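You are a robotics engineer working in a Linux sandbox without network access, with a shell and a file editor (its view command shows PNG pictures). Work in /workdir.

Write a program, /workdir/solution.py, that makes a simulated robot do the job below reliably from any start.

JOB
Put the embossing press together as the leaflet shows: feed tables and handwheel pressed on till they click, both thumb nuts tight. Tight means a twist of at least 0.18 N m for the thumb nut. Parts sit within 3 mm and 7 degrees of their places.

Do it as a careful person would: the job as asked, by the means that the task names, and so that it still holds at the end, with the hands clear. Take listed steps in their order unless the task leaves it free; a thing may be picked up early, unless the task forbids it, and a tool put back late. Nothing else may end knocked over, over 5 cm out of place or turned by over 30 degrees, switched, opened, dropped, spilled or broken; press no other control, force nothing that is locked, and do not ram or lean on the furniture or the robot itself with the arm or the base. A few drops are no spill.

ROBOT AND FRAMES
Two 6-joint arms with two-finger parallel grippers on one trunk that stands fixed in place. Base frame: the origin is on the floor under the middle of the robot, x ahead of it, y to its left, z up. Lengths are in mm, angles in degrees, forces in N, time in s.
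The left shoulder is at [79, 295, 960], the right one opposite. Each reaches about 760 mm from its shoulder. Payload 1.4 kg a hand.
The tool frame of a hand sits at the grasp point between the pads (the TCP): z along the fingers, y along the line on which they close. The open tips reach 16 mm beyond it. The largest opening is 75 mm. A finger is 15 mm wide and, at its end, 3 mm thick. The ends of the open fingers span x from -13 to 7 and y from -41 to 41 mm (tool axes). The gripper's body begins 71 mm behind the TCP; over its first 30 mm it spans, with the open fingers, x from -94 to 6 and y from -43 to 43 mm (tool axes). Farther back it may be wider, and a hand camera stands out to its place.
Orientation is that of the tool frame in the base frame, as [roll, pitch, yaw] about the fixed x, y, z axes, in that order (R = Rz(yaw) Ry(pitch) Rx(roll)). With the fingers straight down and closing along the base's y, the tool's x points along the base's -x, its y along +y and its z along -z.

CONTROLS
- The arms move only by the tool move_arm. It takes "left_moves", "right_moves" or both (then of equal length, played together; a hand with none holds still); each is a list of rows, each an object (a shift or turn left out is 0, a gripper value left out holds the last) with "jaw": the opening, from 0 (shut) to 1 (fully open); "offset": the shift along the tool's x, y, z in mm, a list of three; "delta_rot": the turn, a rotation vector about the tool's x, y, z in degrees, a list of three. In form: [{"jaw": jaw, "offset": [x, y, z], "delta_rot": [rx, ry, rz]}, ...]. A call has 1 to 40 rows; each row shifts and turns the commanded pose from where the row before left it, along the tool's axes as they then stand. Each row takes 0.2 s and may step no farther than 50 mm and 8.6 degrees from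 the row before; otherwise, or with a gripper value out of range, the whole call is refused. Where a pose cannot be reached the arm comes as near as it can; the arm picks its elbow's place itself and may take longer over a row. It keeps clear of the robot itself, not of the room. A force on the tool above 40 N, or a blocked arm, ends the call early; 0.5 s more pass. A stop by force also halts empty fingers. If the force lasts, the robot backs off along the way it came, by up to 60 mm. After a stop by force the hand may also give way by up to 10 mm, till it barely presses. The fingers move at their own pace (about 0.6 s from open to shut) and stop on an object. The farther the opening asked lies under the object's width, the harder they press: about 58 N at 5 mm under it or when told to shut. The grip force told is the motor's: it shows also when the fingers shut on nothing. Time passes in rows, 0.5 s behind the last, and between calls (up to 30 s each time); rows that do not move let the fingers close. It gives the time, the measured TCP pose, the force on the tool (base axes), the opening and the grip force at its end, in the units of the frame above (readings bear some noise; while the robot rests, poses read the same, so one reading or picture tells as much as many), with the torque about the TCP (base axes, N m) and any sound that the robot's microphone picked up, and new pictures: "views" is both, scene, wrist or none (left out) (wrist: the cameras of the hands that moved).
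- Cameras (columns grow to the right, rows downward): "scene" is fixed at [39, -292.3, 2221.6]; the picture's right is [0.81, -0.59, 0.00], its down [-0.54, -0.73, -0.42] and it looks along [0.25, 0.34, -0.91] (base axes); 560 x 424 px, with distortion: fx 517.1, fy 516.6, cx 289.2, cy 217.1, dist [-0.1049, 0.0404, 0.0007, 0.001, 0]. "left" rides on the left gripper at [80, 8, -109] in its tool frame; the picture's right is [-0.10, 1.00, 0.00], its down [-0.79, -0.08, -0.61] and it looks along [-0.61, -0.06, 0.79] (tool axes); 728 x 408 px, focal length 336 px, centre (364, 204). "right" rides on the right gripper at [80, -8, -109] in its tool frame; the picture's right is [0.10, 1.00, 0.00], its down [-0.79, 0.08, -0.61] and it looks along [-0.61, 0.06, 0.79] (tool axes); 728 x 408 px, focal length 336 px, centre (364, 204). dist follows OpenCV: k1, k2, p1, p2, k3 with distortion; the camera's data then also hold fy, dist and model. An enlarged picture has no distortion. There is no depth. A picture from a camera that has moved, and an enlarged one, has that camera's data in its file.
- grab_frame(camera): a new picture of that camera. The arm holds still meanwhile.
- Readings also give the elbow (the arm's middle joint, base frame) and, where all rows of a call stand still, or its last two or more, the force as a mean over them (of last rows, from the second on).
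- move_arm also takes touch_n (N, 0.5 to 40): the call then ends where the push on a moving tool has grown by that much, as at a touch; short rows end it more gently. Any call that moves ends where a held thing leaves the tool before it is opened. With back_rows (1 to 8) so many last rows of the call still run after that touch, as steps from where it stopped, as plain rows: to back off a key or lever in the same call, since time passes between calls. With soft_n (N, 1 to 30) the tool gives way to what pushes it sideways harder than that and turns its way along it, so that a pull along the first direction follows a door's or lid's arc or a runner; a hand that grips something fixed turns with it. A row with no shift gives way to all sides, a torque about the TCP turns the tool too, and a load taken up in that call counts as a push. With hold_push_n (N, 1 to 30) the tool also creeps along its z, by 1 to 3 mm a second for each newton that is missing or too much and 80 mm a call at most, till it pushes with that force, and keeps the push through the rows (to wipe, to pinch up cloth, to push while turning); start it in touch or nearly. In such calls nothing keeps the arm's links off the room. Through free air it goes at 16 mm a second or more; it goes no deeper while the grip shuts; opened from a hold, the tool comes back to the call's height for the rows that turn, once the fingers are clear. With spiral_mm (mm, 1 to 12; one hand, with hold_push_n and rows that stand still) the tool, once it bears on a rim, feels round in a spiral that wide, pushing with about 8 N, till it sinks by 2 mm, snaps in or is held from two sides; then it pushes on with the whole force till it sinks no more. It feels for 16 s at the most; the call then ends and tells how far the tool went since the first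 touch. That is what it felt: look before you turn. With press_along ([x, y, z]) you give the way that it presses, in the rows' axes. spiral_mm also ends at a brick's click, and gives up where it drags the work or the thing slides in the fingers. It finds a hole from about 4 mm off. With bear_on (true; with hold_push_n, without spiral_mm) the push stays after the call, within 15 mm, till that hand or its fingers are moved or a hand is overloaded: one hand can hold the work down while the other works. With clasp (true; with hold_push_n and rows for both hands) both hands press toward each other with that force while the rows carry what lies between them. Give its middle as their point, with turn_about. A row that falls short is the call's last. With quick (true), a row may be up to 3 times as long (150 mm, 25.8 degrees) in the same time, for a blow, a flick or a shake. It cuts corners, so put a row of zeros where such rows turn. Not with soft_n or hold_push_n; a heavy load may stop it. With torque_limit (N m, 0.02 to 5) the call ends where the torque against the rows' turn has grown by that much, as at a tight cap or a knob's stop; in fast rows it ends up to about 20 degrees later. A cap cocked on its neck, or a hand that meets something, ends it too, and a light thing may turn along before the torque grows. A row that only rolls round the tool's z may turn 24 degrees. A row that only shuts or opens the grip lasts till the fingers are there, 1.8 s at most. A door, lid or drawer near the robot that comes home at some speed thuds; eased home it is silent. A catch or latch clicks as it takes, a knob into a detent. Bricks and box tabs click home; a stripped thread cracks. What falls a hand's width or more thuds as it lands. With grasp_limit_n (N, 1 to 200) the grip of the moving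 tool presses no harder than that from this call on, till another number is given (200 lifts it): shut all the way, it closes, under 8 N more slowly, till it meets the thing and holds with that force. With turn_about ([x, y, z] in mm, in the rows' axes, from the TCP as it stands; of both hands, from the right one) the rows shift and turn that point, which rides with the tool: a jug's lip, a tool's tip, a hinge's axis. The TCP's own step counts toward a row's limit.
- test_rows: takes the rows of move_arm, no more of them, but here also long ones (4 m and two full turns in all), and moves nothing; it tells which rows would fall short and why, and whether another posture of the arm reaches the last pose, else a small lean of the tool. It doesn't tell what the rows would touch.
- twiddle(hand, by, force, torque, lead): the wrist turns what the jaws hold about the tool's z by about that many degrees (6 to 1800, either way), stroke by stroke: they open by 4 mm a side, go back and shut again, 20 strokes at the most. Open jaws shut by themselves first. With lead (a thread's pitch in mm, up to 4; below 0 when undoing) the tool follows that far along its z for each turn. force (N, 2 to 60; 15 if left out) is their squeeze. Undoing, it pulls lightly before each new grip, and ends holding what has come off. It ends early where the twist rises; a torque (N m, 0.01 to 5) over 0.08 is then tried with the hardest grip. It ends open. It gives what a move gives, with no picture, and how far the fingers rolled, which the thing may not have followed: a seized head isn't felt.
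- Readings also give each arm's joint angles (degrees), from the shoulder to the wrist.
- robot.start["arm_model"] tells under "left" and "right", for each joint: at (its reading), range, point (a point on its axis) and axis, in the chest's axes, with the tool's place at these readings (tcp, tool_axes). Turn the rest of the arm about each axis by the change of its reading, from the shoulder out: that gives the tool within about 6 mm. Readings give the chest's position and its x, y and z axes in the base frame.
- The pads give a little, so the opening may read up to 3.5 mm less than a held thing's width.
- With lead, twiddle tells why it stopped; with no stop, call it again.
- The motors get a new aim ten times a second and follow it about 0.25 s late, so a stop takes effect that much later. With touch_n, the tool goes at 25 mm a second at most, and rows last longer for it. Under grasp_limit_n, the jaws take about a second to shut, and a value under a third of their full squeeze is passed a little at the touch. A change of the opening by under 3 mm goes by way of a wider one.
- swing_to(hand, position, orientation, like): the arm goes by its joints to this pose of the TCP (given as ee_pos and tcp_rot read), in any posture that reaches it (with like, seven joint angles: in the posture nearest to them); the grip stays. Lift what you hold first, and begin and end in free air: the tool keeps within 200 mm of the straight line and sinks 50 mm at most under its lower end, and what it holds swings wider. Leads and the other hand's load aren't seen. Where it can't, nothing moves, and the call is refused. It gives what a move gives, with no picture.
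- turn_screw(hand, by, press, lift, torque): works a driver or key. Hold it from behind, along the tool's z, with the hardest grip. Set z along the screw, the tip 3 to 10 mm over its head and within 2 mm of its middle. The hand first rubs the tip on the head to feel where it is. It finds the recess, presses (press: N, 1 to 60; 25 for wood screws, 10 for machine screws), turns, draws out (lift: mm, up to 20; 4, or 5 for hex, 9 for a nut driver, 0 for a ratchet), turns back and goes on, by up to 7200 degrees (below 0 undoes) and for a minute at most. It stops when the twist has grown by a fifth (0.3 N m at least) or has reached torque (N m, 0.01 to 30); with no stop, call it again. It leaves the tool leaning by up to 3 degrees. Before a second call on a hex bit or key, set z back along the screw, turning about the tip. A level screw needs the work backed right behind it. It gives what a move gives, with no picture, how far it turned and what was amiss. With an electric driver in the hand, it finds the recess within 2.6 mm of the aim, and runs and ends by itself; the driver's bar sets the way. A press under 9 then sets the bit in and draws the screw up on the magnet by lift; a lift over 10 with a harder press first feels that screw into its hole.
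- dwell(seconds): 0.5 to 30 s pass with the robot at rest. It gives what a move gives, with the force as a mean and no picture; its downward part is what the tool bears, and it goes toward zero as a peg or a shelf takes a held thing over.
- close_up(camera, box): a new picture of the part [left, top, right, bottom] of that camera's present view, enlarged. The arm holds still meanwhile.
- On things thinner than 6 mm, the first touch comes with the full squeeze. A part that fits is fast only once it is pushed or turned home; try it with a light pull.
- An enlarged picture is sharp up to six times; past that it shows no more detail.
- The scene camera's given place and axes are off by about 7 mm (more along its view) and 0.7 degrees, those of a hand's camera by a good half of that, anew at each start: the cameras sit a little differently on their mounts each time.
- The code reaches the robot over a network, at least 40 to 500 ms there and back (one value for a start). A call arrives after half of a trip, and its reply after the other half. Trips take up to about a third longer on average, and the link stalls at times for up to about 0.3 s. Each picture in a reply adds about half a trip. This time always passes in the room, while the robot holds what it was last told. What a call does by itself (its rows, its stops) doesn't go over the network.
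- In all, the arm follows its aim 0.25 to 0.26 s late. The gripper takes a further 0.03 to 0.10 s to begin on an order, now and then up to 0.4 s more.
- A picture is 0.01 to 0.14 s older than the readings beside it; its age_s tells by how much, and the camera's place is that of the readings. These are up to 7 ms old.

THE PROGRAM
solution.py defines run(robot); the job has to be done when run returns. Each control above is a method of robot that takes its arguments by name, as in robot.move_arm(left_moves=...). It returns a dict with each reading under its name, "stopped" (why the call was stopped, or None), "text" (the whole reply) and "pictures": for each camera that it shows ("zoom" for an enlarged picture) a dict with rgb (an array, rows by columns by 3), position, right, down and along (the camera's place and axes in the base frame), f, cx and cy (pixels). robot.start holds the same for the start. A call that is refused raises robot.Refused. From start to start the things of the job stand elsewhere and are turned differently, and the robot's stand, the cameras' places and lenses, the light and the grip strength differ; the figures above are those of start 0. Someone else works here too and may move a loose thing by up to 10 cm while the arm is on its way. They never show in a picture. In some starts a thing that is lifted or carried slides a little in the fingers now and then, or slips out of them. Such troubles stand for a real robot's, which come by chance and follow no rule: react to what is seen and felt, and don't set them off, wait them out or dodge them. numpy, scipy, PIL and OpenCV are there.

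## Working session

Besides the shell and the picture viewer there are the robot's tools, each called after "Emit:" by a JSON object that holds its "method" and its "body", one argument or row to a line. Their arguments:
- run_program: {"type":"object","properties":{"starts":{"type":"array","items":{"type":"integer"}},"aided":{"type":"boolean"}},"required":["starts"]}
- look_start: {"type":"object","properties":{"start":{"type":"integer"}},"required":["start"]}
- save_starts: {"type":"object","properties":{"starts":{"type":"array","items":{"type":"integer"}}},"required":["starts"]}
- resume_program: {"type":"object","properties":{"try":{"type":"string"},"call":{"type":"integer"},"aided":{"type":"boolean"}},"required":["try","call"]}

Start 0 reads:
t: 0.0
left_ee_pos: [327.1, 219.7, 993.4]
left_tcp_rot: [-179.5, 0.2, 179.9]
left_force: [0.2, 0.3, -0.5]
left_torque: [0.01, 0.01, 0.0]
left_grip_width: 75.2
left_grasp_force: 0.0
left_joint angles: [14.3, 10.5, 0.0, 90.0, 79.2, 89.6, 14.2]
left_elbow: [126.2, 284.0, 1219.9]
right_ee_pos: [295.9, -406.8, 991.3]
right_tcp_rot: [-179.6, -0.5, 179.9]
right_force: [-0.3, -0.1, 0.0]
right_torque: [0.0, 0.0, -0.02]
right_grip_width: 74.7
right_grasp_force: 0.1
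right_joint angles: [-20.5, 6.3, 0.0, 95.5, 78.5, 90.6, -20.5]
right_elbow: [104.6, -314.6, 1221.3]
chest position: [-0.2, 0.1, 960.0]
chest axes: [[1.0, -0.0002, 0.0], [0.0002, 1.0, 0.0], [0.0, 0.0, 1.0]]
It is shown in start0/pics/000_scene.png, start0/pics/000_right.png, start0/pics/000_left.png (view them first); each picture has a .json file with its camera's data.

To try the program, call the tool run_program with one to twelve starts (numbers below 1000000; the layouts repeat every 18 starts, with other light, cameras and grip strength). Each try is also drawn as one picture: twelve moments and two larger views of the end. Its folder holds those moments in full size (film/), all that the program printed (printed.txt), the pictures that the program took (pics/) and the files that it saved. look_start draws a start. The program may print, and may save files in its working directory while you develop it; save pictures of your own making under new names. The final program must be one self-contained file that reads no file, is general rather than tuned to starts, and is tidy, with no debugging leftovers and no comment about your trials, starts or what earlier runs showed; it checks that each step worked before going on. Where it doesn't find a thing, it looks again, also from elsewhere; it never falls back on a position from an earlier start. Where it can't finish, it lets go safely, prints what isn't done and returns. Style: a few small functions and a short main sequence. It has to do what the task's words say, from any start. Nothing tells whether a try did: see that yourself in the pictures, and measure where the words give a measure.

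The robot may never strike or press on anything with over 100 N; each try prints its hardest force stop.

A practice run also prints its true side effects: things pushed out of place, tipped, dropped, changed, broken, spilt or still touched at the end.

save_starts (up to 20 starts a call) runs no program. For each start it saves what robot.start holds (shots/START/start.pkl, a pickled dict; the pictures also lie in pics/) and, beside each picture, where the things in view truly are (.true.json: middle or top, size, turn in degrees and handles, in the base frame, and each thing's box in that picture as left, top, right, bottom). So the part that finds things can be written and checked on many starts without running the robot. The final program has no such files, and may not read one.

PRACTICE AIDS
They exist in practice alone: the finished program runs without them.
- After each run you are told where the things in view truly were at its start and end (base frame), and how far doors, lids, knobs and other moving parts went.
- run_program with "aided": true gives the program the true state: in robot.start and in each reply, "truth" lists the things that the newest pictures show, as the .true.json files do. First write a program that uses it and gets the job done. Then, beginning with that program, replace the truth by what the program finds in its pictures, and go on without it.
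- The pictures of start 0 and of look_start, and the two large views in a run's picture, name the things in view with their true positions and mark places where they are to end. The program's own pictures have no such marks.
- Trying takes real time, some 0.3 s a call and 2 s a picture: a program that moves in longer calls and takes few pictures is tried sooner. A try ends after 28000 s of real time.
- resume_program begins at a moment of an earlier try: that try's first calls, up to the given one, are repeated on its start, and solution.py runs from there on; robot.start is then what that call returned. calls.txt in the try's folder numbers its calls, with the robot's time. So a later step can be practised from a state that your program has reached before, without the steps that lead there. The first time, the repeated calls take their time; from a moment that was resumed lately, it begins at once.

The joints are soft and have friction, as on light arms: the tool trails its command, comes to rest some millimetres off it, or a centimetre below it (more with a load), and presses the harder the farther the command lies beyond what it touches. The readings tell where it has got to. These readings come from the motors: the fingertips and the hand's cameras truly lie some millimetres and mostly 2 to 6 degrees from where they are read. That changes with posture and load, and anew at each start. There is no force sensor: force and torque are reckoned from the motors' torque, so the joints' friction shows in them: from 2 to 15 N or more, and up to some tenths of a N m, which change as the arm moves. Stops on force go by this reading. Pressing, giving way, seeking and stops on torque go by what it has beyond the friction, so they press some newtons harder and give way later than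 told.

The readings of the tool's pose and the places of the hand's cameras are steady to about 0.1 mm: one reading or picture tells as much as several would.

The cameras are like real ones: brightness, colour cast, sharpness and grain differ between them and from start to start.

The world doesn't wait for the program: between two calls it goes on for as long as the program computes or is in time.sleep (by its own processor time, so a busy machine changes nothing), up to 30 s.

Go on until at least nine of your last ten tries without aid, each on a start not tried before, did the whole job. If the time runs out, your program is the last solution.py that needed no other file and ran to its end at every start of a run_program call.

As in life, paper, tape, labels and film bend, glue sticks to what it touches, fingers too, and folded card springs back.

```bash
cd /workdir; ls -laR . | head -50; cat start0/pics/*.json; nproc; free -g; python3 -V; pip list 2>/dev/null
```

```text
.:
total 16
drwxr-xr-x  4 agent agent 4096 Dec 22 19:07 .
drwxr-xr-x 22 root  root  4096 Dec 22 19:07 ..
drwxr-xr-x  2 agent agent 4096 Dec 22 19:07 pics
drwxr-xr-x  3 agent agent 4096 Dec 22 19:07 start0

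./pics:
total 8
drwxr-xr-x 2 agent agent 4096 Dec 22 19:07 .
drwxr-xr-x 4 agent agent 4096 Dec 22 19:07 ..

./start0:
total 12
drwxr-xr-x 3 agent agent 4096 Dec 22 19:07 .
drwxr-xr-x 4 agent agent 4096 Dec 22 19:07 ..
drwxr-xr-x 2 agent agent 4096 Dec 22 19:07 pics

./start0/pics:
total 1112
drwxr-xr-x 2 agent agent   4096 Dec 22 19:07 .
drwxr-xr-x 3 agent agent   4096 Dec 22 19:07 ..
-rw-r--r-- 1 agent agent    192 Jan  1  1970 000_left.json
-rw-r--r-- 1 agent agent 393609 Jan  1  1970 000_left.png
-rw-r--r-- 1 agent agent    197 Jan  1  1970 000_right.json
-rw-r--r-- 1 agent agent 344920 Jan  1  1970 000_right.png
-rw-r--r-- 1 agent agent    272 Jan  1  1970 000_scene.json
-rw-r--r-- 1 agent agent 372104 Jan  1  1970 000_scene.png
{"position": [246.6, 228.2, 1102.0], "right": [0.1, 0.995, -0.0077], "down": [0.7837, -0.074, 0.6167], "along": [0.613, -0.0677, -0.7871], "f": 335.6, "cx": 364.0, "cy": 204.0, "age_s": 0.087}{"position": [215.7, -413.4, 1100.5], "right": [-0.096, 0.9953, -0.0069], "down": [0.7914, 0.0805, 0.6059], "along": [0.6036, 0.0527, -0.7955], "f": 335.6, "cx": 364.0, "cy": 204.0, "age_s": 0.084}{"position": [39.0, -292.3, 2221.6], "right": [0.807, -0.5905, 0.0], "down": [-0.5365, -0.7332, -0.4179], "along": [0.2468, 0.3373, -0.9085], "f": 517.1, "cx": 289.2, "cy": 217.1, "fy": 516.6, "dist": [-0.1049, 0.0404, 0.0007, 0.001, 0], "model": "radial", "age_s": 0.094}2
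               total        used        free      shared  buff/cache   available
Mem:               3           0           3           0           0           3
Swap:              0           0           0
Python 3.13.15
```

View /workdir/start0/pics/000_scene.png

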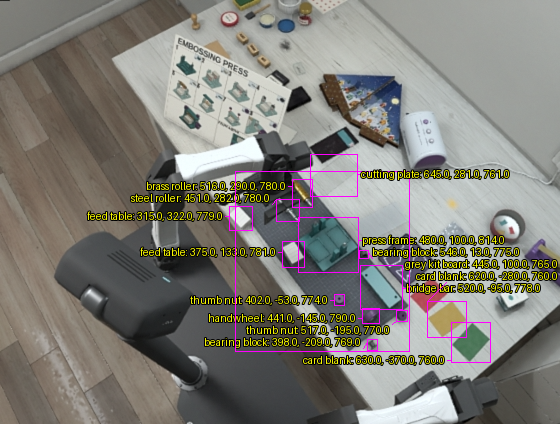

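View /workdir/start0/pics/000_right.png

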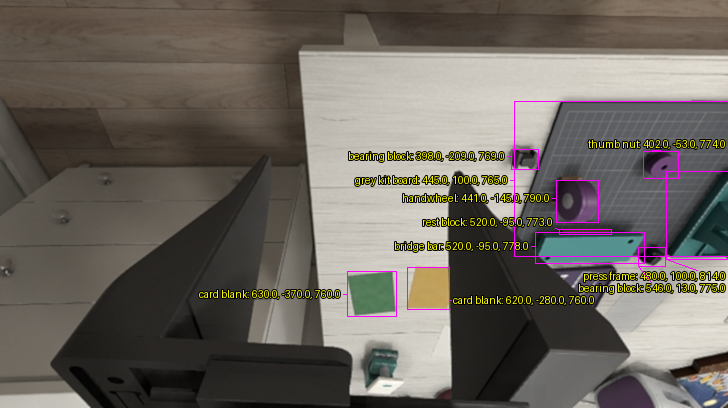

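View /workdir/start0/pics/000_left.png

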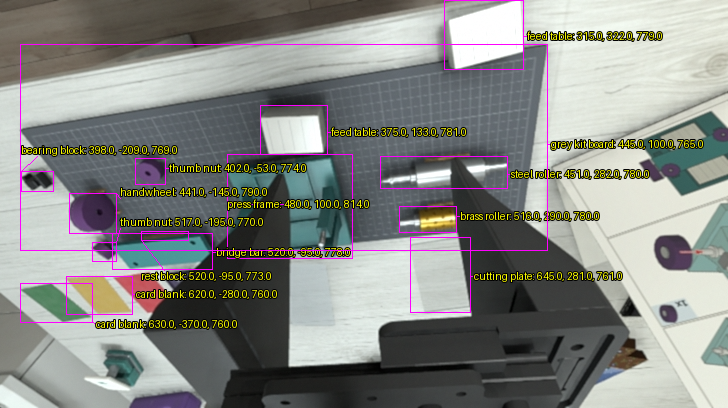

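Emit:
{"method": "save_starts", "body": {
  "starts": [0,1,2,3,4,5,6,7,8,9,10,11,12,13,14,15,16,17]
}}

```text
shots/0: start.pkl, pics/000_scene.true.json, pics/000_right.true.json, pics/000_left.true.json
shots/1: start.pkl, pics/000_scene.true.json, pics/000_right.true.json, pics/000_left.true.json
shots/2: start.pkl, pics/000_scene.true.json, pics/000_right.true.json, pics/000_left.true.json
shots/3: start.pkl, pics/000_scene.true.json, pics/000_right.true.json, pics/000_left.true.json
shots/4: start.pkl, pics/000_scene.true.json, pics/000_right.true.json, pics/000_left.true.json
shots/5: start.pkl, pics/000_scene.true.json, pics/000_right.true.json, pics/000_left.true.json
shots/6: start.pkl, pics/000_scene.true.json, pics/000_right.true.json, pics/000_left.true.json
shots/7: start.pkl, pics/000_scene.true.json, pics/000_right.true.json, pics/000_left.true.json
shots/8: start.pkl, pics/000_scene.true.json, pics/000_right.true.json, pics/000_left.true.json
shots/9: start.pkl, pics/000_scene.true.json, pics/000_right.true.json, pics/000_left.true.json
shots/10: start.pkl, pics/000_scene.true.json, pics/000_right.true.json, pics/000_left.true.json
shots/11: start.pkl, pics/000_scene.true.json, pics/000_right.true.json, pics/000_left.true.json
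shots/12: start.pkl, pics/000_scene.true.json, pics/000_right.true.json, pics/000_left.true.json
shots/13: start.pkl, pics/000_scene.true.json, pics/000_right.true.json, pics/000_left.true.json
shots/14: start.pkl, pics/000_scene.true.json, pics/000_right.true.json, pics/000_left.true.json
shots/15: start.pkl, pics/000_scene.true.json, pics/000_right.true.json, pics/000_left.true.json
shots/16: start.pkl, pics/000_scene.true.json, pics/000_right.true.json, pics/000_left.true.json
shots/17: start.pkl, pics/000_scene.true.json, pics/000_right.true.json, pics/000_left.true.json
```

Emit:
{"method": "look_start", "body": {
  "start": 1
}}

```text
t: 0.0
left_ee_pos: [302.2, 142.6, 994.5]
left_tcp_rot: [-179.8, 0.2, 179.9]
left_force: [-0.7, 0.4, -0.2]
left_torque: [-0.05, 0.02, 0.0]
left_grip_width: 74.9
left_grasp_force: 0.0
left_joint angles: [28.8, 11.7, 0.0, 88.3, 79.7, 89.9, 28.7]
left_elbow: [123.6, 267.3, 1217.1]
right_ee_pos: [308.0, -129.4, 994.1]
right_tcp_rot: [179.4, 0.3, -179.8]
right_force: [0.8, 0.7, 0.4]
right_torque: [0.0, 0.0, -0.03]
right_grip_width: 74.9
right_grasp_force: 0.0
right_joint angles: [30.1, 14.1, 0.0, 85.4, 79.9, 89.6, 29.9]
right_elbow: [132.3, -258.1, 1218.9]
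chest position: [-0.1, -0.0, 960.0]
chest axes: [[1.0, -0.0002, 0.0], [0.0002, 1.0, 0.0], [0.0, 0.0, 1.0]]
pictures: runs/002_start1/pics/000_scene.png, runs/002_start1/pics/000_right.png, runs/002_start1/pics/000_left.png
```

```bash
cd /workdir; ls shots/0 shots/0/pics; cat shots/0/pics/000_scene.true.json; echo; python3 -c "
import pickle
d=pickle.load(open('shots/0/start.pkl','rb'))
for k,v in d.items():
    if k=='pictures':
        for c,p in v.items(): print(c,{a:(b if a!='rgb' else b.shape) for a,b in p.items()})
    else: print(k,':',v)
"
```

```text
shots/0:
pics
start.pkl

shots/0/pics:
000_left.json
000_left.png
000_left.true.json
000_right.json
000_right.png
000_right.true.json
000_scene.json
000_scene.png
000_scene.true.json
{"time_s": 0.0, "things": [{"name": "press frame", "centre": [480.0, 100.0, 814.0], "size": [124.0, 132.0, 97.0], "yaw": -90.0, "tilt": 0, "foot_top_z": [766.0, 863.0], "box": [298, 217, 358, 272]}, {"name": "steel roller", "centre": [451.0, 282.0, 780.0], "size": [28.0, 28.0, 140.0], "yaw": 180.0, "tilt": 90, "foot_top_z": [766.0, 794.0], "box": [276, 199, 299, 221]}, {"name": "brass roller", "centre": [516.0, 290.0, 780.0], "size": [28.0, 28.0, 124.0], "yaw": 180.0, "tilt": 90, "foot_top_z": [766.0, 794.0], "box": [292, 179, 312, 207]}, {"name": "bearing block", "centre": [398.0, -209.0, 769.0], "size": [21.0, 20.0, 19.0], "yaw": 89.0, "tilt": 0, "foot_top_z": [760.0, 779.0], "box": [367, 339, 377, 350]}, {"name": "bearing block", "centre": [546.0, 13.0, 775.0], "size": [21.0, 20.0, 19.0], "yaw": 162.0, "tilt": 0, "foot_top_z": [766.0, 785.0], "box": [359, 250, 368, 258]}, {"name": "bridge bar", "centre": [520.0, -95.0, 778.0], "size": [128.0, 44.0, 20.0], "yaw": -90.0, "tilt": 0, "foot_top_z": [768.0, 788.0], "box": [360, 265, 402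, 309]}, {"name": "feed table", "centre": [315.0, 322.0, 779.0], "size": [58.0, 40.0, 31.0], "yaw": 96.0, "tilt": 10, "foot_top_z": [760.0, 797.0], "box": [229, 206, 252, 230]}, {"name": "thumb nut", "centre": [402.0, -53.0, 774.0], "size": [28.0, 27.0, 16.0], "yaw": -73.0, "tilt": 0, "foot_top_z": [766.0, 782.0], "box": [334, 294, 344, 305]}, {"name": "feed table", "centre": [375.0, 133.0, 781.0], "size": [58.0, 40.0, 31.0], "yaw": -96.0, "tilt": 0, "foot_top_z": [766.0, 797.0], "box": [282, 241, 304, 267]}, {"name": "thumb nut", "centre": [517.0, -195.0, 770.0], "size": [28.0, 27.0, 16.0], "yaw": -1.0, "tilt": 30, "foot_top_z": [755.0, 786.0], "box": [396, 310, 407, 321]}, {"name": "handwheel", "centre": [441.0, -145.0, 790.0], "size": [48.0, 48.0, 18.0], "yaw": 180.0, "tilt": 90, "foot_top_z": [765.0, 815.0], "box": [362, 308, 379, 323]}, {"name": "grey kit board", "centre": [445.0, 100.0, 765.0], "size": [570.0, 220.0, 11.0], "yaw": -90.0, "tilt": 0, "foot_top_z": [760.0, 771.0], "box": [235, 171, 409, 351]}, {"name": "cutting plate", "centre": [645.0, 281.0, 761.0], "size": [76.0, 152.0, 3.0], "yaw": -85.0, "tilt": 0, "foot_top_z": [760.0, 763.0], "box": [310, 154, 357, 196]}, {"name": "card blank", "centre": [630.0, -370.0, 760.0], "size": [66.0, 92.0, 0.0], "yaw": -83.0, "tilt": 0, "foot_top_z": [760.0, 760.0], "box": [451, 322, 490, 362]}, {"name": "card blank", "centre": [620.0, -280.0, 760.0], "size": [66.0, 92.0, 0.0], "yaw": -93.0, "tilt": 0, "foot_top_z": [760.0, 760.0], "box": [427, 301, 466, 337]}, {"name": "rest block", "centre": [520.0, -95.0, 773.0], "size": [64.0, 36.0, 14.0], "yaw": -90.0, "tilt": 0, "foot_top_z": [766.0, 780.0]}]}
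stopped : None
text : t: 0.0
left_ee_pos: [327.1, 219.7, 993.4]
left_tcp_rot: [-179.5, 0.2, 179.9]
left_force: [0.2, 0.3, -0.5]
left_torque: [0.01, 0.01, 0.0]
left_grip_width: 75.2
left_grasp_force: 0.0
left_joint angles: [14.3, 10.5, 0.0, 90.0, 79.2, 89.6, 14.2]
left_elbow: [126.2, 284.0, 1219.9]
right_ee_pos: [295.9, -406.8, 991.3]
right_tcp_rot: [-179.6, -0.5, 179.9]
right_force: [-0.3, -0.1, 0.0]
right_torque: [0.0, 0.0, -0.02]
right_grip_width: 74.7
right_grasp_force: 0.1
right_joint angles: [-20.5, 6.3, 0.0, 95.5, 78.5, 90.6, -20.5]
right_elbow: [104.6, -314.6, 1221.3]
chest position: [-0.2, 0.1, 960.0]
chest axes: [[1.0, -0.0002, 0.0], [0.0002, 1.0, 0.0], [0.0, 0.0, 1.0]]
t : 0.0
left_ee_pos : [327.1, 219.7, 993.4]
left_tcp_rot : [-179.5, 0.2, 179.9]
left_force : [0.2, 0.3, -0.5]
left_torque : [0.01, 0.01, 0.0]
left_grip_width : 75.2
left_grasp_force : 0.0
left_joint angles : [14.3, 10.5, 0.0, 90.0, 79.2, 89.6, 14.2]
left_elbow : [126.2, 284.0, 1219.9]
right_ee_pos : [295.9, -406.8, 991.3]
right_tcp_rot : [-179.6, -0.5, 179.9]
right_force : [-0.3, -0.1, 0.0]
right_torque : [0.0, 0.0, -0.02]
right_grip_width : 74.7
right_grasp_force : 0.1
right_joint angles : [-20.5, 6.3, 0.0, 95.5, 78.5, 90.6, -20.5]
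right_elbow : [104.6, -314.6, 1221.3]
chest position : [-0.2, 0.1, 960.0]
chest axes : [[1.0, -0.0002, 0.0], [0.0002, 1.0, 0.0], [0.0, 0.0, 1.0]]
scene {'position': array([  39. , -292.3, 2221.6]), 'right': array([ 0.807 , -0.5905,  0.    ]), 'down': array([-0.5365, -0.7332, -0.4179]), 'along': array([ 0.2468,  0.3373, -0.9085]), 'f': 517.1, 'cx': 289.2, 'cy': 217.1, 'fy': 516.6, 'dist': array([-0.1049,  0.0404,  0.0007,  0.001 ,  0.    ]), 'model': 'radial', 'age_s': 0.094, 'rgb': (424, 560, 3)}
right {'position': array([ 215.7, -413.4, 1100.5]), 'right': array([-0.096 ,  0.9953, -0.0069]), 'down': array([0.7914, 0.0805, 0.6059]), 'along': array([ 0.6036,  0.0527, -0.7955]), 'f': 335.6, 'cx': 364.0, 'cy': 204.0, 'age_s': 0.084, 'rgb': (408, 728, 3)}
left {'position': array([ 246.6,  228.2, 1102. ]), 'right': array([ 0.1   ,  0.995 , -0.0077]), 'down': array([ 0.7837, -0.074 ,  0.6167]), 'along': array([ 0.613 , -0.0677, -0.7871]), 'f': 335.6, 'cx': 364.0, 'cy': 204.0, 'age_s': 0.087, 'rgb': (408, 728, 3)}
arm_model : {'left': {'at': [14.28, 10.47, 0.0, 90.03, 79.18, 89.59, 14.16], 'range': [[-148.0, 173.0], [-88.0, 118.0], [0.0, 0.0], [2.0, 175.0], [-88.0, 88.0], [2.0, 178.0], [-118.0, 118.0]], 'point': [[60.0, 300.0, -40.9], [79.4, 295.0, 0.0], [79.4, 295.0, 0.0], [125.9, 283.2, 259.6], [369.9, 221.1, 274.0], [408.6, 211.3, 200.2], [370.4, 220.7, 164.7]], 'axis': [[0.0, 0.0, -1.0], [0.2467, 0.9691, 0.0], [0.0, 0.0, 0.0], [0.2467, 0.9691, 0.0], [0.2467, 0.9691, 0.0], [0.9691, -0.2467, 0.0056], [-0.0037, 0.0083, 1.0]], 'slides': [False, False, False, False, False, False, False], 'tcp': [326.9, 219.7, 33.5], 'tool_axes': [[-1.0, 0.0022, -0.0037], [0.0022, 1.0, -0.0083], [0.0037, -0.0083, -1.0]]}, 'right': {'at': [-20.54, 6.26, 0.0, 95.53, 78.52, 90.58, -20.49], 'range': [[-148.0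, 173.0], [-88.0, 118.0], [0.0, 0.0], [2.0, 175.0], [-88.0, 88.0], [2.0, 178.0], [-118.0, 118.0]], 'point': [[60.0, -300.0, -40.9], [78.7, -307.0, 0.0], [78.7, -307.0, 0.0], [105.7, -317.1, 262.4], [341.7, -405.6, 271.1], [378.4, -419.3, 196.9], [341.1, -405.7, 161.8]], 'axis': [[0.0, 0.0, 1.0], [0.3509, 0.9364, 0.0], [0.0, 0.0, 0.0], [0.3509, 0.9364, 0.0], [0.3509, 0.9364, 0.0], [-0.9364, 0.3509, 0.0054], [-0.0086, -0.0077, -0.9999]], 'slides': [False, False, False, False, False, False, False], 'tcp': [295.9, -406.7, 31.2], 'tool_axes': [[-1.0, 0.001, 0.0086], [0.0009, 1.0, -0.0077], [-0.0086, -0.0077, -0.9999]]}}
```

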